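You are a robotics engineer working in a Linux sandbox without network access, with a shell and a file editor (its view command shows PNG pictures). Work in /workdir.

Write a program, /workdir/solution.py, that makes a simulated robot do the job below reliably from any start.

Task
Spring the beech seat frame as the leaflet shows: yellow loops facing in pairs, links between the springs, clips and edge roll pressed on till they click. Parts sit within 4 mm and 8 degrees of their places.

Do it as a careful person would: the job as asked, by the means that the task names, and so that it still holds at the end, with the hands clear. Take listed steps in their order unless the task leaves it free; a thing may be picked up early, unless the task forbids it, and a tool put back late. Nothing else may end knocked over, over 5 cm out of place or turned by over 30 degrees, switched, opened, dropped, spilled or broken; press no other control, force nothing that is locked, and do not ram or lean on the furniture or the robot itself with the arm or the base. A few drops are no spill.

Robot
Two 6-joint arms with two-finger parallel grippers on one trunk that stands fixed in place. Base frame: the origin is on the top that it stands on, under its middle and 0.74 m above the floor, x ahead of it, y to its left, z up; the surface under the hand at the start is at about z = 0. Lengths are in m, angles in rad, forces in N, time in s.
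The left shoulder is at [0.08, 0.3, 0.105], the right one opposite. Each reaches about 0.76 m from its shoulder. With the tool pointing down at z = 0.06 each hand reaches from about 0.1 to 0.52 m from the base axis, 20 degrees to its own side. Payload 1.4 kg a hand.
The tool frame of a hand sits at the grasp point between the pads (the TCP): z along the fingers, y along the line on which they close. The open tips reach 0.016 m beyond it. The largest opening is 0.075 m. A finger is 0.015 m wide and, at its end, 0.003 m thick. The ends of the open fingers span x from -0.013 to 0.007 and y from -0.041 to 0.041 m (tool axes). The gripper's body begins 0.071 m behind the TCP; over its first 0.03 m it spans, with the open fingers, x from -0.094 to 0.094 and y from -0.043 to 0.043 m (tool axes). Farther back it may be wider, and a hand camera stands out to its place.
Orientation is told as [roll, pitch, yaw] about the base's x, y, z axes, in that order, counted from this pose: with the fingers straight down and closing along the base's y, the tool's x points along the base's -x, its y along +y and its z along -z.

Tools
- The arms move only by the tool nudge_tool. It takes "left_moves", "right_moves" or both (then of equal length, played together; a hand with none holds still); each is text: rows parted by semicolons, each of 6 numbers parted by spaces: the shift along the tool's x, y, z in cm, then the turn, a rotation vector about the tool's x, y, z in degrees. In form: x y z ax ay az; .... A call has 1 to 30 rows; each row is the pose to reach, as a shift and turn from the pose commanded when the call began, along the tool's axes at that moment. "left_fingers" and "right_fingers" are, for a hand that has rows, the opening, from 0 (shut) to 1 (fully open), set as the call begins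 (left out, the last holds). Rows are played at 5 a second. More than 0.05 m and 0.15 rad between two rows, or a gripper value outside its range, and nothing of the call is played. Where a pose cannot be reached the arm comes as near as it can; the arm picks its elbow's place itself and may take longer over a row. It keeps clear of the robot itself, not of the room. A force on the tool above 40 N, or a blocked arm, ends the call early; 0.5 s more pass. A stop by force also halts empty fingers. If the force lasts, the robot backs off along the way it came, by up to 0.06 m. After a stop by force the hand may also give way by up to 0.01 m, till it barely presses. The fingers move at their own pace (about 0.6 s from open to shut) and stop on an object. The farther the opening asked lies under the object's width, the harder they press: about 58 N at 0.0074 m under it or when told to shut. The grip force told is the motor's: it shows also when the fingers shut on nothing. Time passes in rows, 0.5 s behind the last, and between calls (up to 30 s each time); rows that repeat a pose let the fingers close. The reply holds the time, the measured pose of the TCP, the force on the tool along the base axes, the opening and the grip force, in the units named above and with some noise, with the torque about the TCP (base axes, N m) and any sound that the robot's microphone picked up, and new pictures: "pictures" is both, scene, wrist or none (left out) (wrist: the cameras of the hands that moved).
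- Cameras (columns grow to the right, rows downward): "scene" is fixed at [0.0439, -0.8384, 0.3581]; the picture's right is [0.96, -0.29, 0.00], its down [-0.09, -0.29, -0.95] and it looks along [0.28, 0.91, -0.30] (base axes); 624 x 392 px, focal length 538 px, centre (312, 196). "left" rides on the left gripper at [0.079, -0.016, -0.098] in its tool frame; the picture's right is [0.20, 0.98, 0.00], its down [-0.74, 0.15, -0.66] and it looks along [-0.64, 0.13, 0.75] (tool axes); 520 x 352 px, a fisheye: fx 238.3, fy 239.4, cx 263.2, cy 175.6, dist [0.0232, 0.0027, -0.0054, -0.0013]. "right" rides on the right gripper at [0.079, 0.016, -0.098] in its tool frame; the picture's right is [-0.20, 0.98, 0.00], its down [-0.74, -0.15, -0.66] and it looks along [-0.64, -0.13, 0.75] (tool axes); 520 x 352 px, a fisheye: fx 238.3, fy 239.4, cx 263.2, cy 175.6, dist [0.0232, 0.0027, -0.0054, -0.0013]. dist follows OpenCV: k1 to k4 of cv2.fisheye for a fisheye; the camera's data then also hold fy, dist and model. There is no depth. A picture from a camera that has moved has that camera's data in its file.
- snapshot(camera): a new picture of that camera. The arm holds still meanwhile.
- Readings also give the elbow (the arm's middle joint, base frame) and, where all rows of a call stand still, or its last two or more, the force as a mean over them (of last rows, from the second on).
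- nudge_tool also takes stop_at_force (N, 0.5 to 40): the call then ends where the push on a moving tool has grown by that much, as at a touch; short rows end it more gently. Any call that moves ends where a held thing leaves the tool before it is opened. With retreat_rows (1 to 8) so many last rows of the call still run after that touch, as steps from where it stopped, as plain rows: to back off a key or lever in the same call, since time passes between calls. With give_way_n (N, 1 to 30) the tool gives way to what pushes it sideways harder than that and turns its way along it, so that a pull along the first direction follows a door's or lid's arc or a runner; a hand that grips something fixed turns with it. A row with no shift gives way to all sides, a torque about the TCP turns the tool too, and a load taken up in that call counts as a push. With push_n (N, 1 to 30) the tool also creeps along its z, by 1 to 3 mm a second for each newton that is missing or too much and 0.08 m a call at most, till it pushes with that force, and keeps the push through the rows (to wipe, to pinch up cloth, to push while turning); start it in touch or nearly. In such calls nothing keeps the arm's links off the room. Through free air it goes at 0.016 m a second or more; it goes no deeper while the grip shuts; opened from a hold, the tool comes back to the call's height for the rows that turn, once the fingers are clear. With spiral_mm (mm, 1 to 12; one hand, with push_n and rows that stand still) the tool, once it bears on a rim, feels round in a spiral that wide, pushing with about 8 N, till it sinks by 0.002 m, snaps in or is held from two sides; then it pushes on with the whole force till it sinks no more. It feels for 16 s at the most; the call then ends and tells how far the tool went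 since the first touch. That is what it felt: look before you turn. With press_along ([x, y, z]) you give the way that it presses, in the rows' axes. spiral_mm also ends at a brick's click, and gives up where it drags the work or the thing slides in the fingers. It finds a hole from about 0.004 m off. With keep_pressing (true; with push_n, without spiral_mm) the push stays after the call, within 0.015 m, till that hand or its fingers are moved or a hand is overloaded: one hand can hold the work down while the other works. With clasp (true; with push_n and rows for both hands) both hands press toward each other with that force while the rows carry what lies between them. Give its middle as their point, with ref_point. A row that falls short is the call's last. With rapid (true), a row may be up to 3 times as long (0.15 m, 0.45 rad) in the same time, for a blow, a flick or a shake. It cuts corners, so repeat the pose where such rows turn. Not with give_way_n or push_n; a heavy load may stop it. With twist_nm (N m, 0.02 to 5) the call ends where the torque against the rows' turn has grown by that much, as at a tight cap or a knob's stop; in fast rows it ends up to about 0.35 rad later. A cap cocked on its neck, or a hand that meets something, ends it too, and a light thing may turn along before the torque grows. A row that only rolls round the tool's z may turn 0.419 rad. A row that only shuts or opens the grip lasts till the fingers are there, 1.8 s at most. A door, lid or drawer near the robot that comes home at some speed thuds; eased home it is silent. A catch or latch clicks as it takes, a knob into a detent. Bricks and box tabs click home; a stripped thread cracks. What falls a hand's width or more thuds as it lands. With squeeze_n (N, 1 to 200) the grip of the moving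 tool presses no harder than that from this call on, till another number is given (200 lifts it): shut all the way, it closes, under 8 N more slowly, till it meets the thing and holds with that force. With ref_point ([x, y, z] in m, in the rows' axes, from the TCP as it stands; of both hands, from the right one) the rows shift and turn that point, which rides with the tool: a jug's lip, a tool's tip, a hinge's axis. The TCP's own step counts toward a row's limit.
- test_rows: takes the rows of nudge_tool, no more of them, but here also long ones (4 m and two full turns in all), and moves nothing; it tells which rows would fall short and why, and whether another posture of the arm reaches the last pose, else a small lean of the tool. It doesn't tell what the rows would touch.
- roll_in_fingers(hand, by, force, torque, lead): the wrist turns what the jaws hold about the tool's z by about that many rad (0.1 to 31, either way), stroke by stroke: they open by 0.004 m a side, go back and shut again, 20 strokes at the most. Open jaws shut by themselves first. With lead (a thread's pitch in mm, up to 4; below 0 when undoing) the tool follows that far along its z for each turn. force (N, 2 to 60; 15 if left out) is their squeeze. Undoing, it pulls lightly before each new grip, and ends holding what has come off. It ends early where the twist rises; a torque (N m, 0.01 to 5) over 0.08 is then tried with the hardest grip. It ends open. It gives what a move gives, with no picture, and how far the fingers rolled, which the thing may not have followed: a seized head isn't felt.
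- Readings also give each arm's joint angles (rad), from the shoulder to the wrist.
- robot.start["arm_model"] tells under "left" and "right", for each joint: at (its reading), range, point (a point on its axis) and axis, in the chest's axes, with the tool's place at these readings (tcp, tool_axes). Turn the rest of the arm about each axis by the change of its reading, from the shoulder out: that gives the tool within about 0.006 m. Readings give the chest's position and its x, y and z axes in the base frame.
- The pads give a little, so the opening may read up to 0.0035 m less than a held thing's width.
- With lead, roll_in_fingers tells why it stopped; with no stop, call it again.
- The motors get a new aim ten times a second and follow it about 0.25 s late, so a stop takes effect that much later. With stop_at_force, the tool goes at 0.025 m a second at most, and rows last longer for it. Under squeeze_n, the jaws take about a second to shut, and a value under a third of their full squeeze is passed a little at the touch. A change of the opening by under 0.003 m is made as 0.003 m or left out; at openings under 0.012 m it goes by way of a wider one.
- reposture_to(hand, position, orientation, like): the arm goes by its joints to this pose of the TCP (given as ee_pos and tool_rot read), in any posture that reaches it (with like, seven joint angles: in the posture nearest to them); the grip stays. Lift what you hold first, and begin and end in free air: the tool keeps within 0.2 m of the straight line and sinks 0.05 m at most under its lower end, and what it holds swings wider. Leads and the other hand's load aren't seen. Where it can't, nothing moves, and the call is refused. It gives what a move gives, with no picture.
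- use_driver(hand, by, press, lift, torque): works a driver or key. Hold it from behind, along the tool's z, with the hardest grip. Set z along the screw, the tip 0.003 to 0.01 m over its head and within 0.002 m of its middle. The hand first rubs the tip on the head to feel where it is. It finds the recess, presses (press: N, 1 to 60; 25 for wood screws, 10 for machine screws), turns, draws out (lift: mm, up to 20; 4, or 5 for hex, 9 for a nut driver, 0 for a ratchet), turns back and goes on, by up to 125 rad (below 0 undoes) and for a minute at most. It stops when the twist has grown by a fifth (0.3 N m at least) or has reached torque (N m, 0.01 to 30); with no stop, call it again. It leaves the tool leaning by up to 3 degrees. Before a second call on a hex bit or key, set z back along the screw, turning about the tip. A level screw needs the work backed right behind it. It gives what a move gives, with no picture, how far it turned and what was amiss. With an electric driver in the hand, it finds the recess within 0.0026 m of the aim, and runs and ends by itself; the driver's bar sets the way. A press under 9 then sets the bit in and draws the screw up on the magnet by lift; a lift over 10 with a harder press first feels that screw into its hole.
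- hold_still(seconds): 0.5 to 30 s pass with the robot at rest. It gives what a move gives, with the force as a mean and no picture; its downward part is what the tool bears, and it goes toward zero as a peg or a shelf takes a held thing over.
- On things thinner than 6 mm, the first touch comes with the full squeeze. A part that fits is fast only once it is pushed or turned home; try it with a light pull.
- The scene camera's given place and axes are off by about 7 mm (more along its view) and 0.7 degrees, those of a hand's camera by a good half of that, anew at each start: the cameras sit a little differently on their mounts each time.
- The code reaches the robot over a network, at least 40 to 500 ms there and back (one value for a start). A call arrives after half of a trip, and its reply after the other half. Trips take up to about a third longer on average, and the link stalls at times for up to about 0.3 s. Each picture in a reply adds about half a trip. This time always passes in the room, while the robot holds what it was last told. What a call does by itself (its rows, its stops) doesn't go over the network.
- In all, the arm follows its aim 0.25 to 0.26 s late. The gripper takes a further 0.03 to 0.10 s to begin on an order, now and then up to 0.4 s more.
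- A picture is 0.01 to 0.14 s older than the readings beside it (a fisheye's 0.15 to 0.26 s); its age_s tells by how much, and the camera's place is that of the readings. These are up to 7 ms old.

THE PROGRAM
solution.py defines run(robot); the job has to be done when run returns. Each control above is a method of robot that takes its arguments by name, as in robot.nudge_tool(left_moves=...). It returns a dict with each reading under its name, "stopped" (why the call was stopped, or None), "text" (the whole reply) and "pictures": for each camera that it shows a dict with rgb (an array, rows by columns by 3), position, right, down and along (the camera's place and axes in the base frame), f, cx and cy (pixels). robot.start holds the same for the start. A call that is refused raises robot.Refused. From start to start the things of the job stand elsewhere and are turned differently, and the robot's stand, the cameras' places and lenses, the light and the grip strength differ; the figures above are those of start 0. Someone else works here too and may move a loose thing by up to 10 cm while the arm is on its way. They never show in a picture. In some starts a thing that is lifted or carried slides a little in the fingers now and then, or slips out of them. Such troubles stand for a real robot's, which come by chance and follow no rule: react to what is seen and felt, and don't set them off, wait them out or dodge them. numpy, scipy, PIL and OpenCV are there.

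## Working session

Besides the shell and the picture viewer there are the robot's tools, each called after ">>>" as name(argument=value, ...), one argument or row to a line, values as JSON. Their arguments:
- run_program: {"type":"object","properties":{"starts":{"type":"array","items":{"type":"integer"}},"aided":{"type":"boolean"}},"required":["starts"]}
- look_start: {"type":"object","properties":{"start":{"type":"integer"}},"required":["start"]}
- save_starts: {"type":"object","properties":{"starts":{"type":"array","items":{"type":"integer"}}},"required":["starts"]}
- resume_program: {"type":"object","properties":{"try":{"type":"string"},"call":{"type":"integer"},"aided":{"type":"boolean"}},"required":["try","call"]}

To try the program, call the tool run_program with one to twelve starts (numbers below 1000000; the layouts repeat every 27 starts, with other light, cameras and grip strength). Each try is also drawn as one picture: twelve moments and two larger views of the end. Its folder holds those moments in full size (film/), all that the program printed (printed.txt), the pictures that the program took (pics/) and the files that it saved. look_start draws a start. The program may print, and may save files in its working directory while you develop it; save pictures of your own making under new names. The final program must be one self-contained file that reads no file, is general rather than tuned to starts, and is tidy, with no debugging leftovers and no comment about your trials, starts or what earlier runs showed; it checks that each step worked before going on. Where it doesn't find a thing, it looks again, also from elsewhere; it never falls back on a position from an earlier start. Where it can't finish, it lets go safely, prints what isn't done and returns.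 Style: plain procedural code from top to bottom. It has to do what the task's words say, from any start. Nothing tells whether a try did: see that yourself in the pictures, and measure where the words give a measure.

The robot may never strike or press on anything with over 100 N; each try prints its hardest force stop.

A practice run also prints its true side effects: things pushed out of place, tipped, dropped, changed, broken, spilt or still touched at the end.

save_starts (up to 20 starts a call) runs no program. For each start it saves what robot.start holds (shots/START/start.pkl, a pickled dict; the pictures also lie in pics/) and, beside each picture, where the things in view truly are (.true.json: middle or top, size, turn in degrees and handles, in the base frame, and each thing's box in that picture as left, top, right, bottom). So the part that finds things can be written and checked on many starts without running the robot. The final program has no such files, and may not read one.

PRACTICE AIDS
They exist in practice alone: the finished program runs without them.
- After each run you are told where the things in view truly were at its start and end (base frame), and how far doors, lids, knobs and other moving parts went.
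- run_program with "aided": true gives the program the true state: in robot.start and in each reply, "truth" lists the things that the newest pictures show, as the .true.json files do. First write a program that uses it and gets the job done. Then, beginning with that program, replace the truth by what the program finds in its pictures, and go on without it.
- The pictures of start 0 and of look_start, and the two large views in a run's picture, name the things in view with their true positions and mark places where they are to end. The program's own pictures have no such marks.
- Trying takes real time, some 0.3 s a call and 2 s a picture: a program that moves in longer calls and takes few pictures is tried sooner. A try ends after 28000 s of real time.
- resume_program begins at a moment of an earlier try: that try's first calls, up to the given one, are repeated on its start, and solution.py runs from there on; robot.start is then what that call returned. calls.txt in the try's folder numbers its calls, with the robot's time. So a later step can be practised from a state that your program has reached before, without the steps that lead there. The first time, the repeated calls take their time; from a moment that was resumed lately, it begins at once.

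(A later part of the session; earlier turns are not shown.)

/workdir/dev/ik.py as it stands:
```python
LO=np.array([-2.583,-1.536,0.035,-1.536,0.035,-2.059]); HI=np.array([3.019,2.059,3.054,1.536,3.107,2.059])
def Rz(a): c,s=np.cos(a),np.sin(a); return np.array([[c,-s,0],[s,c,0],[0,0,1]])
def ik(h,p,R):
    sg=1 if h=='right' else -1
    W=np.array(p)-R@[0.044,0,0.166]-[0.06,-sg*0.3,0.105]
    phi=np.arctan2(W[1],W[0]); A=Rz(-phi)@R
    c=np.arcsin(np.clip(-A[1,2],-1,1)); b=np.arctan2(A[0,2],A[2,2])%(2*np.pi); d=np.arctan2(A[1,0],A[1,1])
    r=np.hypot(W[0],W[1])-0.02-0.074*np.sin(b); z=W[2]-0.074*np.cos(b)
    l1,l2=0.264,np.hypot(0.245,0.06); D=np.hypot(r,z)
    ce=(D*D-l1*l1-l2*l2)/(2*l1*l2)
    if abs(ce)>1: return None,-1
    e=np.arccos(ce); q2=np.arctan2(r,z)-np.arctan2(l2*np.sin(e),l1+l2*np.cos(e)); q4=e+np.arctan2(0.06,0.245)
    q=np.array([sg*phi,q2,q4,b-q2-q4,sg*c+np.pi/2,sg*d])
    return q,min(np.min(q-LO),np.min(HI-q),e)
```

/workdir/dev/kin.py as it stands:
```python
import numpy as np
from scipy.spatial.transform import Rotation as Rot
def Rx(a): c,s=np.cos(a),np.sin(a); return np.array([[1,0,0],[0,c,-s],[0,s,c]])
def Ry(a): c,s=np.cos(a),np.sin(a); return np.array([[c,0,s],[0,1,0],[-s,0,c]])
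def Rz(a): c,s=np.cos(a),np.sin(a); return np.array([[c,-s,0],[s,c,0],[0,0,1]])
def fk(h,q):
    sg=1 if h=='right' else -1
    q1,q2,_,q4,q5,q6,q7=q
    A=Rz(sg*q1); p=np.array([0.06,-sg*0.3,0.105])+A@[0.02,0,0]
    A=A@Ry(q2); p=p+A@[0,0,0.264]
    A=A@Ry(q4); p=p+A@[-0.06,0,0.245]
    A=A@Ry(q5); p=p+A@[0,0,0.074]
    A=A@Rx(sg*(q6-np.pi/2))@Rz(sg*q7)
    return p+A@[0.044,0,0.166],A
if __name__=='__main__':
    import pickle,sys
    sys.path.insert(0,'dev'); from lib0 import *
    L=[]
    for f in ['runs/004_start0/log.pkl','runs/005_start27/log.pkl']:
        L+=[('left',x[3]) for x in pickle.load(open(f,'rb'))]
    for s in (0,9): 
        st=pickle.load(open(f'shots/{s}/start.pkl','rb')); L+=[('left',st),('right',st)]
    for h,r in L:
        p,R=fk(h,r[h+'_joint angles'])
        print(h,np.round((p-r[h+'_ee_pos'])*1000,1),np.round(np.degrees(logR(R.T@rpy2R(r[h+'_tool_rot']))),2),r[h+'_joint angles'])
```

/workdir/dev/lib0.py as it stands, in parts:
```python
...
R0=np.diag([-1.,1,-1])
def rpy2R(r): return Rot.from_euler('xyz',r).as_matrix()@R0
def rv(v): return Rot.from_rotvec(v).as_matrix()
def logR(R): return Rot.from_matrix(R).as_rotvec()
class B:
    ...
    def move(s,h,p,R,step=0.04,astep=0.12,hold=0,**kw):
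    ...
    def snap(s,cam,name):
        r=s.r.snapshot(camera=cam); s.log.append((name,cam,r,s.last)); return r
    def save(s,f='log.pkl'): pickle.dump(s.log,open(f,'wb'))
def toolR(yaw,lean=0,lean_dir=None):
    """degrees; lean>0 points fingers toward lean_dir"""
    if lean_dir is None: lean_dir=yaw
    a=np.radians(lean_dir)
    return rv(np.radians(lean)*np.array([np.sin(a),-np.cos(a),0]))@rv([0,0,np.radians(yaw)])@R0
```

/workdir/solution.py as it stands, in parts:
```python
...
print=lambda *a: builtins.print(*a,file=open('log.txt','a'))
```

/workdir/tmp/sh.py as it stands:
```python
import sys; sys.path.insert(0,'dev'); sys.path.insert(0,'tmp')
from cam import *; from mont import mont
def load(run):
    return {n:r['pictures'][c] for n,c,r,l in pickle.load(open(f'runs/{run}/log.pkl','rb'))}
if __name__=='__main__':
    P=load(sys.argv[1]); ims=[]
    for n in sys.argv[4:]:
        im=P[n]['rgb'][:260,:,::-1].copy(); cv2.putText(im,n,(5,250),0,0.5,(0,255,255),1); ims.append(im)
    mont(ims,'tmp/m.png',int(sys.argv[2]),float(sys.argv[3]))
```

```bash
cd /workdir; cat > tmp/a.py <<'E'
import sys; sys.path.insert(0,'dev')
exec(open('dev/lib0.py').read()); exec(open('dev/ik.py').read())
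np.set_printoptions(precision=1,suppress=True,linewidth=200)
rec=pickle.load(open(sys.argv[1],'rb'))
for tag,(p,R),r in rec[int(sys.argv[2]):int(sys.argv[3])]:
    qc=ik('left',p,R)[0]; pm=np.array(r['left_ee_pos']); qm=ik('left',pm,rpy2R(r['left_tool_rot']))[0]
    if tag=='go': q0=qc; p0=p
    print(tag,(p-p0)*1e3,(pm-p0)*1e3,'dq',(qm-q0)*1e3,'err',(qm-qc)*1e3,r['left_force'])
E
python3 tmp/a.py runs/008_start81/rec.pkl 0 53
```

```text
go [0. 0. 0.] [-0.9 -3.2 -0.6] dq [  5.6  14.  -10.6  16.4  -7.3   8.6] err [  5.6  14.  -10.6  16.4  -7.3   8.6] [4.2, 0.0, 1.0]
hold [0. 0. 0.] [-1.  -3.1 -0.7] dq [ 5.2 13.7 -9.9 15.9 -7.3  8.2] err [ 5.2 13.7 -9.9 15.9 -7.3  8.2] [3.2, -0.4, 1.3]
step0 [2. 0. 0.] [-1.  -2.9 -0.7] dq [ 4.6 13.7 -9.9 15.9 -7.3  7.6] err [ 4.   6.2 -1.1 14.6 -7.3  7. ] [2.4, -1.1, 0.2]
step0 [4. 0. 0.] [-0.9 -2.8 -0.8] dq [  4.3  14.2 -10.1  15.6  -7.3   7.3] err [ 3.1 -0.9  7.8 12.8 -7.3  6.1] [-2.4, -0.9, -1.4]
step0 [6. 0. 0.] [ 1.4 -2.6  1. ] dq [  4.   15.8 -20.5  17.5  -7.9   7. ] err [ 2.3 -6.8  6.3 13.2 -7.9  5.3] [-3.2, -1.9, -2.6]
step0 [8. 0. 0.] [ 2.6 -2.5  0.2] dq [  4.1  20.7 -23.1  15.2  -7.9   7.1] err [ 1.7 -9.5 12.8  9.4 -7.9  4.7] [-4.4, -1.6, -1.8]
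step0 [12.  0.  0.] [ 8.4 -1.8  1.3] dq [  4.3  37.6 -48.9  18.9  -6.4   7.3] err [ 0.9 -7.6  5.4  9.8 -6.4  3.9] [-5.0, -1.0, -1.8]
step0 [16.  0.  0.] [12.9 -1.4  0.9] dq [  4.2  51.3 -64.7  17.1  -6.7   7.2] err [-0.4 -9.2  8.3  4.5 -6.7  2.6] [-6.6, -1.3, -1.9]
step0 [14.  0.  0.] [13.4 -1.7  1. ] dq [  5.3  52.1 -66.3  16.8  -6.8   7.3] err [ 1.3 -0.7 -2.7  6.  -6.8  3.3] [1.7, 0.7, 0.8]
step0 [12.  0.  0.] [12.9 -1.7  0.6] dq [  5.2  51.2 -63.5  15.9  -6.7   7.2] err [ 1.7  6.  -9.2  6.8 -6.7  3.7] [2.8, 1.4, 1.7]
step0 [10.  0.  0.] [ 9.5 -2.1 -2. ] dq [  6.   49.3 -48.8  14.   -5.8   8. ] err [ 3.1 11.6 -3.7  6.6 -5.8  5.1] [4.7, 0.2, 1.5]
step0 [8. 0. 0.] [ 7.4 -1.9 -2.1] dq [  5.   44.3 -41.6  14.9  -5.5   7. ] err [ 2.6 14.1 -5.7  9.1 -5.5  4.6] [7.7, 0.5, 2.0]
step0 [6. 0. 0.] [ 6.2 -2.2 -1.8] dq [  5.5  39.5 -37.   15.   -5.5   7.6] err [  3.8  16.9 -10.2  10.8  -5.5   5.8] [3.9, -0.6, 1.1]
step0 [4. 0. 0.] [ 3.4 -2.4 -2.2] dq [  5.5  30.9 -24.6  13.2  -5.3   7.5] err [ 4.3 15.9 -6.7 10.4 -5.3  6.3] [5.4, 0.0, 1.6]
step0 [0. 0. 0.] [-0.2 -2.8 -1.8] dq [ 5.6 15.2 -7.7 10.  -5.5  7.6] err [ 5.6 15.2 -7.7 10.  -5.5  7.6] [5.6, -0.1, 2.3]
step1 [0. 2. 0.] [-0.5 -1.1 -1.9] dq [ 0.  16.6 -8.6 11.5 -5.2  4. ] err [ 6.3 15.8 -7.7 11.4 -5.2 10.3] [3.1, -0.4, 0.1]
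step1 [0. 4. 0.] [-0.7  1.7 -2. ] dq [-9.  16.  -7.7 10.3 -5.2 -4. ] err [ 3.6 14.5 -5.9 10.  -5.2  8.6] [4.0, -0.5, 1.3]
step1 [0. 6. 0.] [-1.   3.4 -1.7] dq [-14.4  15.5  -8.2  11.4  -5.1  -9.4] err [ 4.5 13.1 -5.4 11.  -5.1  9.5] [7.9, 0.0, 0.9]
step1 [0. 8. 0.] [-0.9  5.4 -1.9] dq [-20.8  15.   -7.2   8.9  -5.2 -15.7] err [ 4.4 11.7 -3.4  8.3 -5.2  9.4] [2.9, -0.1, 0.8]
step1 [ 0. 12.  0.] [-1.5  9.5 -1.7] dq [-33.7  16.4  -9.3  11.7  -4.7 -28.6] err [ 4.1 11.2 -3.2 10.7 -4.7  9.1] [2.9, -0.1, 0.5]
step1 [ 0. 16.  0.] [-1.8 13.1 -1.8] dq [-45.   17.1  -9.8  11.5  -4.5 -40. ] err [ 5.2  9.9 -1.2 10.1 -4.5 10.2] [0.0, -0.7, 0.0]
step1 [ 0. 14.  0.] [-1.6 12.5 -1.9] dq [-42.9  15.7  -8.1   9.2  -4.8 -39.9] err [ 1.1  9.5 -0.8  8.1 -4.8  4.1] [2.0, 0.2, 1.1]
step1 [ 0. 12.  0.] [-1.7 11.4 -2. ] dq [-39.4  14.8  -6.6   8.6  -4.8 -37.3] err [-1.6  9.7 -0.5  7.7 -4.8  0.4] [3.2, 0.0, 0.3]
step1 [ 0. 10.  0.] [-1.3  9.9 -1.9] dq [-34.5  15.5  -7.9   9.1  -4.9 -32.5] err [-3.1 11.3 -2.9  8.4 -4.9 -1.1] [2.8, 1.2, 0.4]
step1 [0. 8. 0.] [-1.5  8.4 -2. ] dq [-29.6  14.1  -5.7   8.4  -5.  -29.6] err [-4.4 10.8 -1.9  7.8 -5.  -4.4] [2.1, 1.0, 0.1]
step1 [0. 6. 0.] [-1.   6.7 -1.6] dq [-24.1  15.   -8.4  10.2  -5.  -24.1] err [-5.2 12.6 -5.6  9.7 -5.  -5.2] [2.6, 1.6, 0.7]
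step1 [0. 4. 0.] [-0.8  4.6 -1.2] dq [-17.3  12.8  -7.8   9.7  -5.4 -19.3] err [-4.7 11.2 -6.   9.4 -5.4 -6.7] [3.9, 1.1, 0.9]
step1 [0. 0. 0.] [-0.6  0.3 -1.3] dq [-4.  13.7 -8.1 11.  -5.4 -4. ] err [-4.  13.7 -8.1 11.  -5.4 -4. ] [2.9, 1.2, 0.9]
step2 [0. 0. 2.] [-0.9  0.2 -1.2] dq [-3.7 12.5 -7.  11.2 -5.4 -3.7] err [-3.7 13.2  0.1  3.3 -5.4 -3.7] [1.5, 0.5, -0.5]
step2 [0. 0. 4.] [-1.3 -0.1 -1. ] dq [-2.9 11.7 -6.7 12.6 -5.3 -2.9] err [-2.9 13.1  7.6 -3.1 -5.3 -2.9] [-0.7, 0.0, -3.3]
step2 [0. 0. 6.] [-0.8  0.1  0.3] dq [ -3.4  12.2 -12.7  17.1  -5.4  -3.4] err [-3.4 14.2  8.8 -6.4 -5.4 -3.4] [0.7, 0.7, -3.0]
step2 [0. 0. 8.] [-1.   0.1  1.8] dq [ -3.6   9.1 -15.4  20.9  -5.6  -3.6] err [ -3.6  11.7  13.5 -10.5  -5.6  -3.6] [-0.6, 0.0, -1.9]
step2 [ 0.  0. 12.] [-0.4  0.   6. ] dq [ -3.5   8.1 -31.3  35.8  -5.8  -1.5] err [ -3.5  11.6  12.3 -11.3  -5.8  -1.5] [-0.4, 1.1, -4.4]
step2 [ 0.  0. 16.] [0.2 0.2 9.9] dq [ -3.9   9.5 -48.4  51.5  -5.8  -1.9] err [ -3.9  13.6  10.3 -11.3  -5.8  -1.9] [-0.3, 1.2, -1.7]
step2 [ 0.  0. 14.] [0.7 0.1 9.7] dq [ -3.6   8.6 -47.1  48.1  -6.1  -1.6] err [-3.6 12.5  4.  -6.8 -6.1 -1.6] [1.1, 0.1, -0.7]
step2 [ 0.  0. 12.] [0.6 0.2 9.7] dq [ -3.6   8.2 -46.7  48.1  -6.1  -3.6] err [-3.6 11.7 -3.1  1.  -6.1 -3.6] [1.4, 0.5, -0.6]
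step2 [ 0.  0. 10.] [ 0.4 -0.2  9.3] dq [ -2.7   7.5 -44.2  46.3  -6.1  -0.7] err [-2.7 10.5 -8.   7.1 -6.1 -0.7] [4.3, 1.0, 1.0]
step2 [0. 0. 8.] [ 0.3 -0.2  8.8] dq [ -2.7   9.  -43.7  46.3  -5.9  -0.7] err [ -2.7  11.6 -14.9  14.9  -5.9  -0.7] [3.6, 0.9, 0.9]
step2 [0. 0. 6.] [-1.  -0.3  6.4] dq [ -2.6   7.5 -31.7  38.9  -5.6  -0.6] err [ -2.6   9.5 -10.2  15.3  -5.6  -0.6] [3.4, 0.8, 1.0]
step2 [0. 0. 4.] [-1.  -0.5  3.9] dq [ -2.    8.2 -22.6  29.   -5.6   0. ] err [-2.   9.6 -8.3 13.4 -5.6  0. ] [3.2, 0.8, 1.9]
step2 [0. 0. 0.] [-1.4 -0.4 -0.4] dq [-2.4  8.2 -5.6 11.9 -5.6 -0.4] err [-2.4  8.2 -5.6 11.9 -5.6 -0.4] [5.2, 1.0, 1.7]
rand [ 1.9 -2.   4.8] [ 0.3 -1.5  2.4] dq [ 0.9 -9.1 -0.6 -0.  -3.8 14.9] err [-5.  11.  -0.5  7.  -6.9 -9.1] [6.2, 1.2, 1.2]
rand [19.6 14.2 -5.3] [12.7 13.6 -5.2] dq [-69.9  46.7 -37.4 -18.4 -63.2 -65.2] err [  0.3 -15.4  20.5   6.3   4.3   2.2] [-2.5, -1.2, -0.5]
rand [-34.9  -3.3  -9.3] [-35.6  -2.4 -11.4] dq [ -31.  -137.6  195.8  -67.   -50.8  -48.2] err [ -9.7  11.3  -1.2   3.5 -11.1 -11.5] [6.1, 2.0, 1.0]
rand [ 6.2 15.6 -1. ] [ 6.  16.3 -3.1] dq [-21.2 -14.3  23.7 -58.6  56.2  -9.3] err [ -5.8  -7.8  16.  -17.3  -8.4 -10.2] [-3.7, 0.7, -3.1]
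rand [13.6  1.4 -5.6] [13.2  2.5 -7.2] dq [-25.6  27.7  -9.  -46.4 -40.3 -14.6] err [  0.8  -9.7  16.6 -17.2   8.1   0.3] [-4.5, -1.0, -1.8]
rand [-15.1  -3.1  -1.2] [-11.4  -1.7  -4.5] dq [  8.8 -39.5  64.3 -22.9  17.2  26.8] err [ -9.5   9.6   0.8 -17.5 -10.5  -9.4] [2.8, 0.5, 0.2]
rand [-9.8 -1.9  5.9] [-10.7  -1.4   4.2] dq [ 23.2 -90.   78.3 -40.4  58.9  93.2] err [ -9.2   9.4  -2.4   5.8 -14.1 -12.5] [5.7, 0.9, 1.2]
rand [20.2 11.7  2. ] [18.8 12.6  2.3] dq [ -46.1  133.2 -162.8   89.7   -2.4   52. ] err [ -0.  -17.9  19.2 -15.1   6.5   0.3] [-4.0, -1.2, -2.4]
rand [27.  19.7  2.7] [25.5 19.7  1.2] dq [ -77.6  131.6 -163.8   60.   -47.6  -42.7] err [ 4.8 12.  -6.3 12.7 12.   7.1] [5.1, 2.1, 2.7]
rand [-19.3   5.9   3.2] [-19.4   5.7   1.4] dq [ -10.  -113.3  114.8  -46.5   17.8  -46.9] err [-4.3 16.8 -8.5  9.7 -9.8 -7.2] [4.5, 1.0, 2.5]
rand [ -6.5 -17.5  13. ] [ -7.7 -14.7  13.2] dq [ 39.3 -27.9 -18.4  56.4 -15.3  23.3] err [ -4.5 -11.   10.6  -7.3   8.5  -7.3] [-6.1, 0.0, -3.0]
rand [23.8 19.8  4.8] [21.6 19.3  4.6] dq [-105.7  104.5 -143.3   56.1 -103.6  -71.6] err [  2.1 -13.6  17.   -9.    4.2   3.2] [-4.0, -1.3, -1.7]
```

```bash
cd /workdir
cat dev/lib0.py dev/ik.py > solution.py; cat >> solution.py <<'E'
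CAM={'left':np.array([0.079,-0.016,-0.098]),'right':np.array([0.079,0.016,-0.098])}
def jmove(b,h,p,R,**kw): return b.move(h,p,R,step=0.045,astep=0.14,hold=2,**kw)
def look(b,h,tgt,yaw,z,lean=0,name='',back=0.01,maxlean=33):
    base=np.array([0.06,0.3 if h=='left' else -0.3]); rad=np.degrees(np.arctan2(*(np.array(tgt)[:2]-base)[::-1]))
    for l in range(lean,maxlean,3):
        R=toolR(yaw,l,rad); p=np.array(tgt)+[0,0,z]
        if ik(h,p,R)[1]>0.08: break
    else: print('no',name); return
    jmove(b,h,p,R); b.snap(h,name)
def run(robot):
    b=B(robot); T=robot.start['truth']; b.log.append(('start','both',robot.start,robot.start))
    F=T[0]; a=np.radians(F['yaw']); ex=np.array([np.cos(a),np.sin(a),0]); ey=np.array([-np.sin(a),np.cos(a),0]); Fc=np.array(F['centre'])*[1,1,0]+ey*0.01+[0,0,0.032]
    for h,sg in(('left',1),('right',-1)):
        jmove(b,h,(0.3,sg*0.36,0.15),toolR(0,0))
        for i,o in enumerate((1.0,0.7,0.4,0.2,0.0)):
            b.move(h,*b.cmd[h],hold=3,**{h+'_fingers':o}); b.snap(h,h[0]+'_fing%d'%i)
        b.move(h,*b.cmd[h],hold=3,**{h+'_fingers':1.0})
        for i,(az,roll) in enumerate([(55,-90),(0,-90),(-45,-90),(-40,0),(30,0)]):
            az*=sg; roll*=sg
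            R=Rz(np.radians(az))@rv([0,-np.radians(22),0])@Rz(np.radians(roll))@rv([0,np.radians(22 if roll else 0),0])@R0
            W=np.array([0.06,sg*0.3,0])+Rz(np.radians(az))@[0.25 if roll else 0.12,0,0.43 if roll else 0.41]
            p=W+R@[0.044,0,0.166]
            print(ik(h,p,R))
            jmove(b,h,p,R); b.snap(h,h[0]+'_survey%d'%i)
        base=np.array([0.06,sg*0.3]); k=0
        for (u,v) in [(0.06,0.11),(-0.06,0.11),(-0.06,-0.11),(0.06,-0.11)]:
            t=Fc+u*ex+v*ey; rad=np.degrees(np.arctan2(*(t[:2]-base)[::-1]))
            if not 0.17<np.linalg.norm(t[:2]-base)<0.58: continue
            for yaw in F['yaw']+np.array([0,90,180,270]):
                yaw=rad+(yaw-rad+180)%360-180
                if abs(yaw-rad)<100: look(b,h,t,yaw,0.05,name=h[0]+'_frame%d'%k); k+=1
        jmove(b,h,(0.3,sg*0.3,0.15),toolR(0,0))
        names=['zigzag spring'] if h=='left' else ['spring link','spring clip']
        for n in names:
            L=[t for t in T if t['name']==n]
            for k,t in enumerate([L[0],L[-1]]):
                c=np.array(t['centre']); rad=np.degrees(np.arctan2(*(c[:2]-base)[::-1]))
                yaw=t['yaw']+(90 if 'clip' in n else 0); yaw=rad+(yaw-rad+90)%180-90
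                look(b,h,c,yaw,0.06,name=h[0]+'_'+n.split()[1]+'%d'%k)
        jmove(b,h,(0.25,sg*0.45,0.16),toolR(sg*35,0))
    b.save()
import builtins
print=lambda *a: builtins.print(*a,file=open('log.txt','a'))
E
```

```text
(no output)
```

>>> run_program(
  starts=[0,1,2,3,4,9],
  aided=true,
)

```text
start 0: the program ran to its end; ended at 99 s after 88 calls; force stops 1, the hardest at 40 N; side effects: none; picture: runs/009_start0/film.png
truly, at the start (base frame, m): beech seat frame middle [0.32, 0.131, 0.022], turned 102.0 degrees; zigzag spring middle [0.255, 0.474, 0.01], turned -8.0 degrees; zigzag spring middle [0.339, 0.472, 0.01], turned 0.0 degrees; zigzag spring middle [0.431, 0.491, 0.01], turned -179.0 degrees; zigzag spring middle [0.503, 0.458, 0.01], turned -2.0 degrees; spring link middle [0.356, -0.218, 0.01], turned -91.0 degrees; spring link middle [0.413, -0.17, 0.01], turned -102.0 degrees; spring link middle [0.471, -0.177, 0.01], turned -76.0 degrees; spring link middle [0.548, -0.21, 0.01], turned 174.0 degrees; spring clip middle [0.242, -0.203, 0.019], turned -91.0 degrees; spring clip middle [0.241, -0.249, 0.019], turned -91.0 degrees; spring clip middle [0.24, -0.295, 0.019], turned -91.0 degrees; spring clip middle [0.24, -0.341, 0.019], turned -91.0 degrees; spring clip middle [0.298, -0.204, 0.019], turned -91.0 degrees; spring clip middle [0.297, -0.25, 0.019], turned -91.0 degrees; spring clip middle [0.296, -0.296, 0.019], turned -91.0 degrees
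truly, at the end (base frame, m): beech seat frame middle [0.296, 0.112, 0.022], turned 105.0 degrees; zigzag spring middle [0.255, 0.474, 0.01], turned -8.0 degrees; zigzag spring middle [0.431, 0.491, 0.01], turned -179.0 degrees; zigzag spring middle [0.503, 0.458, 0.01], turned -2.0 degrees; spring link middle [0.356, -0.218, 0.01], turned -91.0 degrees; spring link middle [0.413, -0.17, 0.01], turned -102.0 degrees; spring link middle [0.471, -0.177, 0.01], turned -76.0 degrees; spring link middle [0.548, -0.21, 0.01], turned 174.0 degrees; spring clip middle [0.242, -0.203, 0.019], turned -91.0 degrees; spring clip middle [0.241, -0.249, 0.019], turned -91.0 degrees; spring clip middle [0.24, -0.295, 0.019], turned -91.0 degrees; spring clip middle [0.24, -0.341, 0.019], turned -91.0 degrees; spring clip middle [0.298, -0.204, 0.019], turned -91.0 degrees; spring clip middle [0.297, -0.25, 0.019], turned -91.0 degrees; spring clip middle [0.296, -0.296, 0.019], turned -91.0 degrees; spring clip middle [0.296, -0.342, 0.019], turned -91.0 degrees

start 1: the program ran to its end; ended at 103 s after 88 calls; force stops 0; side effects: none; picture: runs/009_start1/film.png
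truly, at the start (base frame, m): beech seat frame middle [0.319, 0.194, 0.022], turned 0.0 degrees; zigzag spring middle [0.142, 0.558, 0.01], turned -28.0 degrees; zigzag spring middle [0.318, 0.569, 0.01], turned -30.0 degrees; zigzag spring middle [0.435, 0.607, 0.01], turned 0.0 degrees; zigzag spring middle [0.557, 0.591, 0.01], turned -5.0 degrees; spring link middle [0.427, -0.071, 0.01], turned 103.0 degrees; spring link middle [0.443, -0.211, 0.01], turned -123.0 degrees; spring link middle [0.566, -0.114, 0.01], turned 27.0 degrees; spring link middle [0.489, -0.097, 0.01], turned -86.0 degrees; spring clip middle [0.209, -0.061, 0.019], turned -79.0 degrees; spring clip middle [0.218, -0.106, 0.019], turned -79.0 degrees; spring clip middle [0.227, -0.151, 0.019], turned -79.0 degrees; spring clip middle [0.236, -0.196, 0.019], turned -79.0 degrees; spring clip middle [0.264, -0.05, 0.019], turned -79.0 degrees; spring clip middle [0.273, -0.095, 0.019], turned -79.0 degrees; spring clip middle [0.282, -0.14, 0.019], turned -79.0 degrees
truly, at the end (base frame, m): beech seat frame middle [0.314, 0.205, 0.022], turned 1.0 degrees; zigzag spring middle [0.142, 0.558, 0.01], turned -28.0 degrees; zigzag spring middle [0.318, 0.569, 0.01], turned -30.0 degrees; zigzag spring middle [0.435, 0.607, 0.01], turned 0.0 degrees; zigzag spring middle [0.557, 0.591, 0.01], turned -5.0 degrees; spring link middle [0.427, -0.071, 0.01], turned 103.0 degrees; spring link middle [0.443, -0.211, 0.01], turned -123.0 degrees; spring link middle [0.566, -0.114, 0.01], turned 27.0 degrees; spring link middle [0.489, -0.097, 0.01], turned -86.0 degrees; spring clip middle [0.209, -0.061, 0.019], turned -79.0 degrees; spring clip middle [0.218, -0.106, 0.019], turned -79.0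 degrees; spring clip middle [0.227, -0.151, 0.019], turned -79.0 degrees; spring clip middle [0.236, -0.196, 0.019], turned -79.0 degrees; spring clip middle [0.264, -0.05, 0.019], turned -79.0 degrees; spring clip middle [0.273, -0.095, 0.019], turned -79.0 degrees; spring clip middle [0.282, -0.14, 0.019], turned -79.0 degrees

start 2: the program ran to its end; ended at 97 s after 88 calls; force stops 0; side effects: none; picture: runs/009_start2/film.png
truly, at the start (base frame, m): beech seat frame middle [0.357, 0.053, 0.022], turned -91.0 degrees; zigzag spring middle [0.216, 0.365, 0.01], turned -7.0 degrees; zigzag spring middle [0.303, 0.374, 0.01], turned 2.0 degrees; zigzag spring middle [0.393, 0.375, 0.01], turned -9.0 degrees; zigzag spring middle [0.484, 0.408, 0.01], turned 2.0 degrees; spring link middle [0.399, -0.253, 0.01], turned -60.0 degrees; spring link middle [0.345, -0.4, 0.01], turned 41.0 degrees; spring link middle [0.478, -0.305, 0.01], turned 117.0 degrees; spring link middle [0.542, -0.28, 0.01], turned -53.0 degrees; spring clip middle [0.19, -0.272, 0.019], turned -89.0 degrees; spring clip middle [0.191, -0.318, 0.019], turned -89.0 degrees; spring clip middle [0.192, -0.364, 0.019], turned -89.0 degrees; spring clip middle [0.193, -0.41, 0.019], turned -89.0 degrees; spring clip middle [0.246, -0.271, 0.019], turned -89.0 degrees; spring clip middle [0.247, -0.317, 0.019], turned -89.0 degrees; spring clip middle [0.248, -0.363, 0.019], turned -89.0 degrees
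truly, at the end (base frame, m): beech seat frame middle [0.357, 0.053, 0.022], turned -91.0 degrees; zigzag spring middle [0.216, 0.365, 0.01], turned -7.0 degrees; zigzag spring middle [0.303, 0.374, 0.01], turned 2.0 degrees; zigzag spring middle [0.393, 0.375, 0.01], turned -9.0 degrees; zigzag spring middle [0.484, 0.408, 0.01], turned 2.0 degrees; spring link middle [0.399, -0.253, 0.01], turned -60.0 degrees; spring link middle [0.345, -0.4, 0.01], turned 41.0 degrees; spring link middle [0.478, -0.305, 0.01], turned 117.0 degrees; spring link middle [0.542, -0.28, 0.01], turned -53.0 degrees; spring clip middle [0.19, -0.272, 0.019], turned -89.0 degrees; spring clip middle [0.191, -0.318, 0.019], turned -89.0 degrees; spring clip middle [0.192, -0.364, 0.019], turned -89.0 degrees; spring clip middle [0.193, -0.41, 0.019], turned -89.0 degrees; spring clip middle [0.246, -0.271, 0.019], turned -89.0 degrees; spring clip middle [0.247, -0.317, 0.019], turned -89.0 degrees; spring clip middle [0.248, -0.363, 0.019], turned -89.0 degrees

start 3: the program ran to its end; ended at 91 s after 92 calls; force stops 0; side effects: none; picture: runs/009_start3/film.png
truly, at the start (base frame, m): beech seat frame middle [0.345, 0.027, 0.022], turned -91.0 degrees; zigzag spring middle [0.153, 0.339, 0.01], turned 0.0 degrees; zigzag spring middle [0.299, 0.374, 0.01], turned 12.0 degrees; zigzag spring middle [0.397, 0.348, 0.01], turned -5.0 degrees; zigzag spring middle [0.498, 0.416, 0.01], turned 8.0 degrees; spring link middle [0.367, -0.301, 0.01], turned 156.0 degrees; spring link middle [0.555, -0.373, 0.01], turned -88.0 degrees; spring link middle [0.596, -0.237, 0.01], turned -85.0 degrees; spring link middle [0.493, -0.283, 0.01], turned -68.0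 degrees; spring clip middle [0.208, -0.269, 0.019], turned -111.0 degrees; spring clip middle [0.192, -0.312, 0.019], turned -111.0 degrees; spring clip middle [0.176, -0.355, 0.019], turned -111.0 degrees; spring clip middle [0.159, -0.398, 0.019], turned -111.0 degrees; spring clip middle [0.261, -0.289, 0.019], turned -111.0 degrees; spring clip middle [0.244, -0.332, 0.019], turned -111.0 degrees; spring clip middle [0.228, -0.375, 0.019], turned -111.0 degrees
truly, at the end (base frame, m): beech seat frame middle [0.345, 0.027, 0.022], turned -91.0 degrees; zigzag spring middle [0.153, 0.339, 0.01], turned 0.0 degrees; zigzag spring middle [0.299, 0.374, 0.01], turned 12.0 degrees; zigzag spring middle [0.397, 0.348, 0.01], turned -5.0 degrees; zigzag spring middle [0.498, 0.416, 0.01], turned 8.0 degrees; spring link middle [0.367, -0.301, 0.01], turned 156.0 degrees; spring link middle [0.555, -0.373, 0.01], turned -88.0 degrees; spring link middle [0.596, -0.237, 0.01], turned -85.0 degrees; spring link middle [0.493, -0.283, 0.01], turned -68.0 degrees; spring clip middle [0.208, -0.269, 0.019], turned -111.0 degrees; spring clip middle [0.192, -0.312, 0.019], turned -111.0 degrees; spring clip middle [0.176, -0.355, 0.019], turned -111.0 degrees; spring clip middle [0.159, -0.398, 0.019], turned -111.0 degrees; spring clip middle [0.261, -0.289, 0.019], turned -111.0 degrees; spring clip middle [0.244, -0.332, 0.019], turned -111.0 degrees; spring clip middle [0.228, -0.375, 0.019], turned -111.0 degrees

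start 4: the program ran to its end; ended at 113 s after 88 calls; force stops 0; side effects: none; picture: runs/009_start4/film.png
truly, at the start (base frame, m): beech seat frame middle [0.393, 0.124, 0.022], turned -3.0 degrees; zigzag spring middle [0.252, 0.439, 0.01], turned -7.0 degrees; zigzag spring middle [0.339, 0.417, 0.01], turned -4.0 degrees; zigzag spring middle [0.421, 0.419, 0.01], turned -2.0 degrees; zigzag spring middle [0.588, 0.502, 0.01], turned 13.0 degrees; spring link middle [0.416, -0.241, 0.01], turned -54.0 degrees; spring link middle [0.399, -0.354, 0.01], turned -122.0 degrees; spring link middle [0.618, -0.207, 0.01], turned 148.0 degrees; spring link middle [0.547, -0.286, 0.01], turned -77.0 degrees; spring clip middle [0.195, -0.245, 0.019], turned -71.0 degrees; spring clip middle [0.21, -0.288, 0.019], turned -71.0 degrees; spring clip middle [0.225, -0.332, 0.019], turned -71.0 degrees; spring clip middle [0.24, -0.375, 0.019], turned -71.0 degrees; spring clip middle [0.248, -0.226, 0.019], turned -71.0 degrees; spring clip middle [0.263, -0.27, 0.019], turned -71.0 degrees; spring clip middle [0.278, -0.313, 0.019], turned -71.0 degrees
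truly, at the end (base frame, m): beech seat frame middle [0.393, 0.124, 0.022], turned -3.0 degrees; zigzag spring middle [0.25, 0.452, 0.01], turned -8.0 degrees; zigzag spring middle [0.318, 0.468, 0.01], turned -2.0 degrees; zigzag spring middle [0.421, 0.419, 0.01], turned -2.0 degrees; zigzag spring middle [0.588, 0.502, 0.01], turned 13.0 degrees; spring link middle [0.416, -0.241, 0.01], turned -54.0 degrees; spring link middle [0.399, -0.354, 0.01], turned -122.0 degrees; spring link middle [0.618, -0.207, 0.01], turned 148.0 degrees; spring link middle [0.547, -0.286, 0.01], turned -77.0 degrees; spring clip middle [0.195, -0.245, 0.019], turned -71.0 degrees; spring clip middle [0.21, -0.288, 0.019], turned -71.0 degrees; spring clip middle [0.225, -0.332, 0.019], turned -71.0 degrees; spring clip middle [0.24, -0.375, 0.019], turned -71.0 degrees; spring clip middle [0.248, -0.226, 0.019], turned -71.0 degrees; spring clip middle [0.263, -0.27, 0.019], turned -71.0 degrees; spring clip middle [0.278, -0.313, 0.019], turned -71.0 degrees

start 9: the program ran to its end; ended at 88 s after 84 calls; force stops 0; side effects: none; picture: runs/009_start9/film.png
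truly, at the start (base frame, m): beech seat frame middle [0.39, -0.184, 0.022], turned 95.0 degrees; zigzag spring middle [0.141, 0.053, 0.01], turned 24.0 degrees; zigzag spring middle [0.269, 0.174, 0.01], turned 0.0 degrees; zigzag spring middle [0.337, 0.129, 0.01], turned 0.0 degrees; zigzag spring middle [0.449, 0.168, 0.01], turned 16.0 degrees; spring link middle [0.402, -0.487, 0.01], turned -118.0 degrees; spring link middle [0.4, -0.632, 0.01], turned -80.0 degrees; spring link middle [0.479, -0.486, 0.01], turned -85.0 degrees; spring link middle [0.553, -0.509, 0.01], turned -60.0 degrees; spring clip middle [0.258, -0.515, 0.019], turned -117.0 degrees; spring clip middle [0.237, -0.556, 0.019], turned -117.0 degrees; spring clip middle [0.216, -0.597, 0.019], turned -117.0 degrees; spring clip middle [0.329, -0.499, 0.019], turned -117.0 degrees; spring clip middle [0.308, -0.54, 0.019], turned -117.0 degrees; spring clip middle [0.287, -0.581, 0.019], turned -117.0 degrees; spring clip middle [0.266, -0.622, 0.019], turned -117.0 degrees
truly, at the end (base frame, m): beech seat frame middle [0.425, -0.163, 0.022], turned 97.0 degrees; zigzag spring middle [0.141, 0.053, 0.01], turned 24.0 degrees; zigzag spring middle [0.269, 0.174, 0.01], turned 0.0 degrees; zigzag spring middle [0.337, 0.129, 0.01], turned 0.0 degrees; zigzag spring middle [0.449, 0.168, 0.01], turned 16.0 degrees; spring link middle [0.402, -0.487, 0.01], turned -118.0 degrees; spring link middle [0.4, -0.632, 0.01], turned -80.0 degrees; spring link middle [0.479, -0.486, 0.01], turned -85.0 degrees; spring link middle [0.553, -0.509, 0.01], turned -60.0 degrees; spring clip middle [0.279, -0.474, 0.019], turned -117.0 degrees; spring clip middle [0.258, -0.515, 0.019], turned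 -117.0 degrees; spring clip middle [0.237, -0.556, 0.019], turned -117.0 degrees; spring clip middle [0.216, -0.597, 0.019], turned -117.0 degrees; spring clip middle [0.329, -0.499, 0.019], turned -117.0 degrees; spring clip middle [0.308, -0.54, 0.019], turned -117.0 degrees; spring clip middle [0.287, -0.581, 0.019], turned -117.0 degrees
```

```bash
cd /workdir; ls runs; grep -c . runs/009*/log.txt; grep -h "^no\|None, -1" runs/009*/log.txt | head; python3 tmp/sh.py 009_start2 3 1.2 l_survey{0,1,2,3,4} r_survey{0,1,2,3,4} l_fing{2,4}
```

```text
002_start1
004_start0
005_start27
005_start54
005_start81
006_start81
007_start81
008_start2
008_start81
009_start0
009_start1
009_start2
009_start3
009_start4
009_start9
runs/009_start0/log.txt:68
runs/009_start1/log.txt:68
runs/009_start2/log.txt:68
runs/009_start3/log.txt:70
runs/009_start4/log.txt:68
runs/009_start9/log.txt:66Traceback (most recent call last):
  File "/workdir/tmp/sh.py", line 6, in <module>
    P=load(sys.argv[1]); ims=[]
  File "/workdir/tmp/sh.py", line 4, in load
    return {n:r['pictures'][c] for n,c,r,l in pickle.load(open(f'runs/{run}/log.pkl','rb'))}
              ~~~~~~~~~~~~~^^^
KeyError: 'both'
```

View /workdir/tmp/m.png

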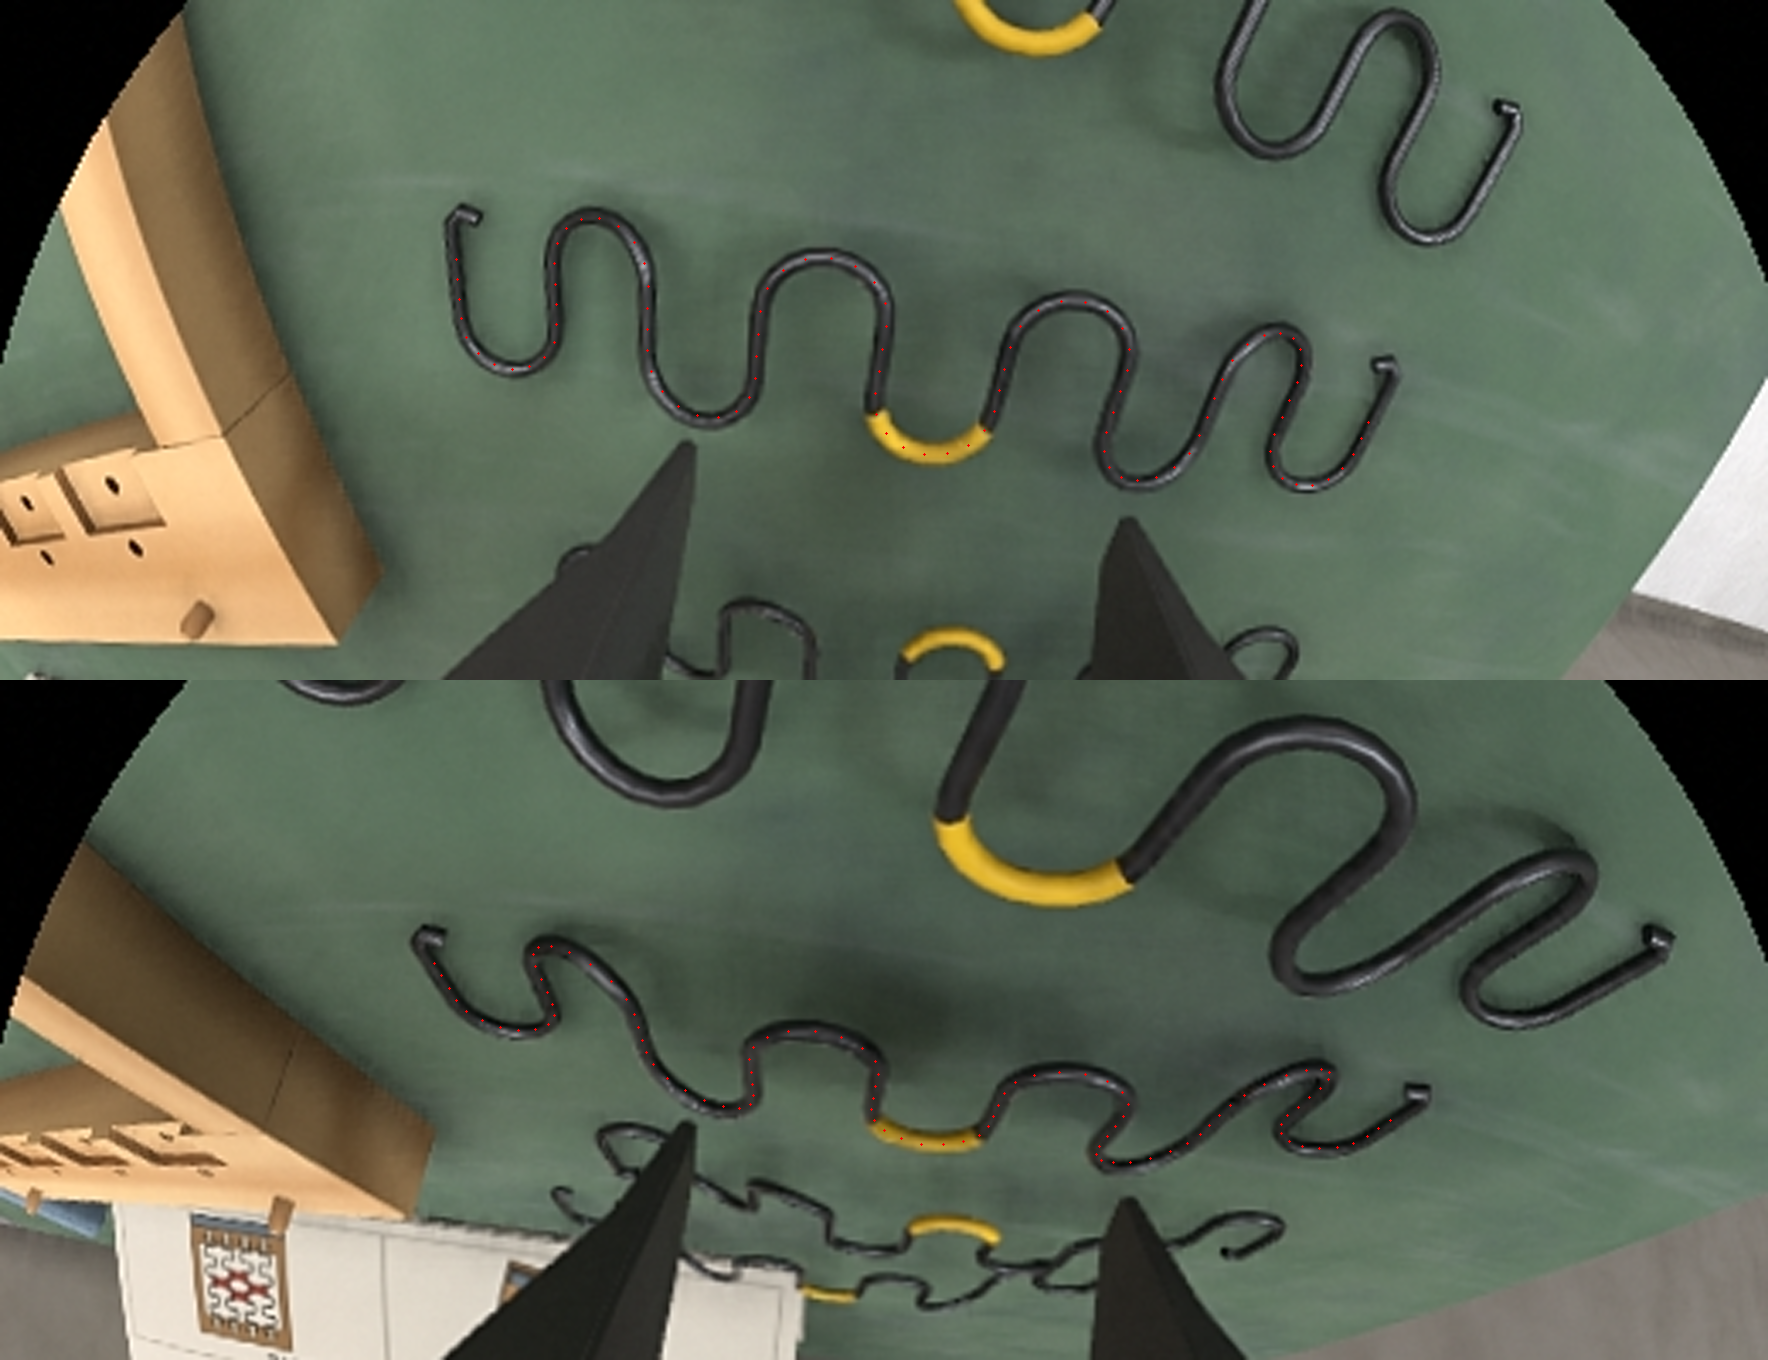

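```bash
cd /workdir; sed -i "s/for n,c,r,l in pickle.load(open(f'runs\/{run}\/log.pkl','rb'))}/for n,c,r,l in pickle.load(open(f'runs\/{run}\/log.pkl','rb')) if c!='both'}/" tmp/sh.py; python3 - <<'E'
import re
for s in (0,1,9):
    n=0
    for i,l in enumerate(open(f'/workdir/runs/009_start{s}/log.txt')):
        m=re.search(r'err mm \[(.*?)\]',l)
        if m and (max(abs(float(x)) for x in m.group(1).split())>14 or 'None' not in l) and n<3: print(s,i,l.strip()[:220]); n+=1
E
python3 tmp/sh.py 009_start2 3 1.2 l_survey{0,1,2,3,4} r_survey{0,1,2,3,4} l_fing{2,4}
```

```text
0 9 left t=12.3 cmd [0.1486 0.606  0.3026] err mm [ 124.  -199.7 -127.8] deg [-22.5 -11.2  24.4] F [-3.3, -0.7, -2.9] w 0.0749 None
0 12 left t=13.4 cmd [0.3615 0.403  0.3026] err mm [ -53.1   -5.6 -111.5] deg [-27.4  -2.5  70.8] F [-4.5, -1.0, -3.8] w 0.0749 None
0 15 left t=14.2 cmd [0.346  0.1596 0.3026] err mm [ -12.   228.5 -101.7] deg [-29.6   7.4 109.1] F [-3.9, 1.0, -2.9] w 0.0749 None
1 9 left t=13.3 cmd [0.1486 0.606  0.3026] err mm [ 121.3 -195.3 -126.3] deg [-21.9 -11.3  23.6] F [1.5, -0.1, -1.6] w 0.0745 None
1 12 left t=14.5 cmd [0.3615 0.403  0.3026] err mm [ -59.6   -1.2 -109.1] deg [-26.6  -2.9  70.2] F [-3.5, 0.4, -3.2] w 0.0745 None
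1 15 left t=15.7 cmd [0.346  0.1596 0.3026] err mm [  0.8 225.6 -94.4] deg [-28.8   5.9 104.8] F [-6.3, 1.0, -6.1] w 0.0745 None
9 9 left t=12.8 cmd [0.1486 0.606  0.3026] err mm [ 126.7 -191.2 -128. ] deg [-21.9 -12.6  23. ] F [-2.3, -2.3, -4.7] w 0.0745 None
9 12 left t=13.7 cmd [0.3615 0.403  0.3026] err mm [ -60.5    3.  -113.3] deg [-27.3  -4.3  71.4] F [-4.8, -0.3, -5.2] w 0.0745 None
9 15 left t=14.9 cmd [0.346  0.1596 0.3026] err mm [  -7.1  234.6 -100.3] deg [-30.7   4.9 107.7] F [-4.2, 0.1, -3.8] w 0.0745 None
```

```bash
cd /workdir
cat > tmp/a.py <<'E'
import sys; sys.path.insert(0,'dev')
exec(open('dev/lib0.py').read()); exec(open('dev/ik.py').read())
from kin import fk
np.set_printoptions(precision=2,suppress=True,linewidth=200)
def F6(h,q): return fk(h,[q[0],q[1],0,*q[2:]])
def jac(h,q):
    p,R=F6(h,q); J=np.zeros((6,6))
    for i in range(6):
        p2,R2=F6(h,q+np.eye(6)[i]*1e-6); J[:3,i]=(p2-p)/1e-6; J[3:,i]=logR(R2@R.T)/1e-6
    return J
for f in ['runs/008_start81/rec.pkl','runs/008_start2/rec.pkl']:
  rec=pickle.load(open(f,'rb')); E=[];T=[];Q=[]
  for tag,(p,R),r in rec:
    qc=ik('left',p,R)[0]; qm=ik('left',r['left_ee_pos'],rpy2R(r['left_tool_rot']))[0]
    E.append(qc-qm); T.append(jac('left',qm).T@np.r_[r['left_force'],r['left_torque']]); Q.append(qm)
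  E=np.array(E);T=np.array(T)
  for j in range(6):
    for sl in (slice(0,53),slice(53,106),slice(106,159)):
      k,c=np.polyfit(E[sl,j],T[sl,j],1); print('| j%d k=%.1f off=%.1f mrad sd=%.3f Nm  range %.0f..%.0f'%(j,-k,-c/k*1e3,np.std(T[sl,j]-k*E[sl,j]-c),*np.percentile(E[sl,j]*1e3,[5,95])),end=' ')
    print()
E
python3 tmp/a.py
cat dev/lib0.py dev/ik.py > solution.py; cat >> solution.py <<'E'
def run(robot):
    b=B(robot); h='left'
    def show(t,r):
        print('==',t); print('\n'.join(l for l in r['text'].split('\n') if not l.startswith(('right','chest','left_elbow','left_joint','left_grip'))), [k for k in r if not k.startswith(('left','right','chest'))])
    for p,rp in [((0.2,0.36,0.12),(0,0,0)),((0.2,0.36,0.12),(0,0,0)),((0.21,0.36,0.12),(0,0,0)),((0.38,0.35,0.06),(0,0,0))]:
        try: show('repo %s'%(p,),robot.reposture_to(hand=h,position=list(p),orientation=list(rp)))
        except robot.Refused as e: print('refused',e)
    show('unreach',robot.nudge_tool(left_moves='; '.join('0 0 %f 0 0 0'%(-4*k) for k in range(1,7))))
    show('repo',robot.reposture_to(hand=h,position=[0.385,0.32,0.05],orientation=[0,0,0]))
    show('touch',robot.nudge_tool(left_moves='0 0 2 0 0 0; 0 0 4 0 0 0; 0 0 6 0 0 0',stop_at_force=8,left_fingers=0.0))
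    show('hold',robot.nudge_tool(left_moves='0 0 0 0 0 0; 0 0 0 0 0 0'))
    show('push',robot.nudge_tool(left_moves='; '.join(['0 0 0 0 0 0']*10),push_n=20))
    show('hold',robot.nudge_tool(left_moves='0 0 0 0 0 0; 0 0 0 0 0 0'))
    show('up',robot.nudge_tool(left_moves='0 0 -2 0 0 0; 0 0 -4 0 0 0'))
    print(robot.test_rows(left_moves='0 0 -30 0 0 0'))
import builtins
print=lambda *a: builtins.print(*a,file=open('log.txt','a'))
E
```

```text
| j0 k=25.2 off=0.9 mrad sd=0.150 Nm  range -5..7 | j0 k=30.7 off=0.9 mrad sd=0.266 Nm  range -4..6 | j0 k=43.1 off=-1.2 mrad sd=0.234 Nm  range -6..5 
| j1 k=-24.6 off=-8.1 mrad sd=0.320 Nm  range -16..12 | j1 k=-37.9 off=-5.7 mrad sd=0.525 Nm  range -21..16 | j1 k=-22.0 off=-1.3 mrad sd=0.377 Nm  range -17..13 
| j2 k=114.8 off=-3.8 mrad sd=0.663 Nm  range -17..10 | j2 k=130.2 off=-3.7 mrad sd=0.900 Nm  range -20..12 | j2 k=126.2 off=-2.1 mrad sd=0.620 Nm  range -16..9 
| j3 k=-34.1 off=6.2 mrad sd=0.698 Nm  range -15..16 | j3 k=-67.5 off=-0.6 mrad sd=0.996 Nm  range -14..17 | j3 k=-36.1 off=2.4 mrad sd=0.820 Nm  range -13..17 
| j4 k=3.9 off=2.0 mrad sd=0.113 Nm  range -7..10 | j4 k=-0.5 off=28.8 mrad sd=0.113 Nm  range -7..13 | j4 k=0.8 off=39.9 mrad sd=0.149 Nm  range -8..8 
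| j5 k=8.4 off=-2.8 mrad sd=0.050 Nm  range -9..10 | j5 k=10.9 off=3.3 mrad sd=0.057 Nm  range -4..10 | j5 k=6.4 off=1.7 mrad sd=0.140 Nm  range -8..9 
| j0 k=23.4 off=0.5 mrad sd=0.153 Nm  range -7..6 | j0 k=45.4 off=0.5 mrad sd=0.247 Nm  range -6..6 | j0 k=42.0 off=1.5 mrad sd=0.191 Nm  range -4..8 
| j1 k=-18.8 off=-7.7 mrad sd=0.297 Nm  range -16..12 | j1 k=-35.3 off=-6.5 mrad sd=0.503 Nm  range -21..17 | j1 k=-21.3 off=-4.1 mrad sd=0.318 Nm  range -17..14 
| j2 k=137.2 off=-3.0 mrad sd=0.595 Nm  range -12..9 | j2 k=136.6 off=-1.6 mrad sd=0.805 Nm  range -15..12 | j2 k=128.9 off=-0.2 mrad sd=0.693 Nm  range -13..9 
| j3 k=-58.3 off=5.0 mrad sd=0.724 Nm  range -9..10 | j3 k=-92.4 off=-1.5 mrad sd=0.938 Nm  range -14..10 | j3 k=-62.1 off=-1.1 mrad sd=0.798 Nm  range -9..10 
| j4 k=-5.4 off=6.9 mrad sd=0.123 Nm  range -8..9 | j4 k=-3.6 off=5.0 mrad sd=0.111 Nm  range -5..9 | j4 k=2.5 off=19.1 mrad sd=0.136 Nm  range -6..8 
| j5 k=11.0 off=-1.1 mrad sd=0.055 Nm  range -8..6 | j5 k=13.1 off=1.3 mrad sd=0.068 Nm  range -7..8 | j5 k=6.3 off=3.4 mrad sd=0.127 Nm  range -7..9 
```

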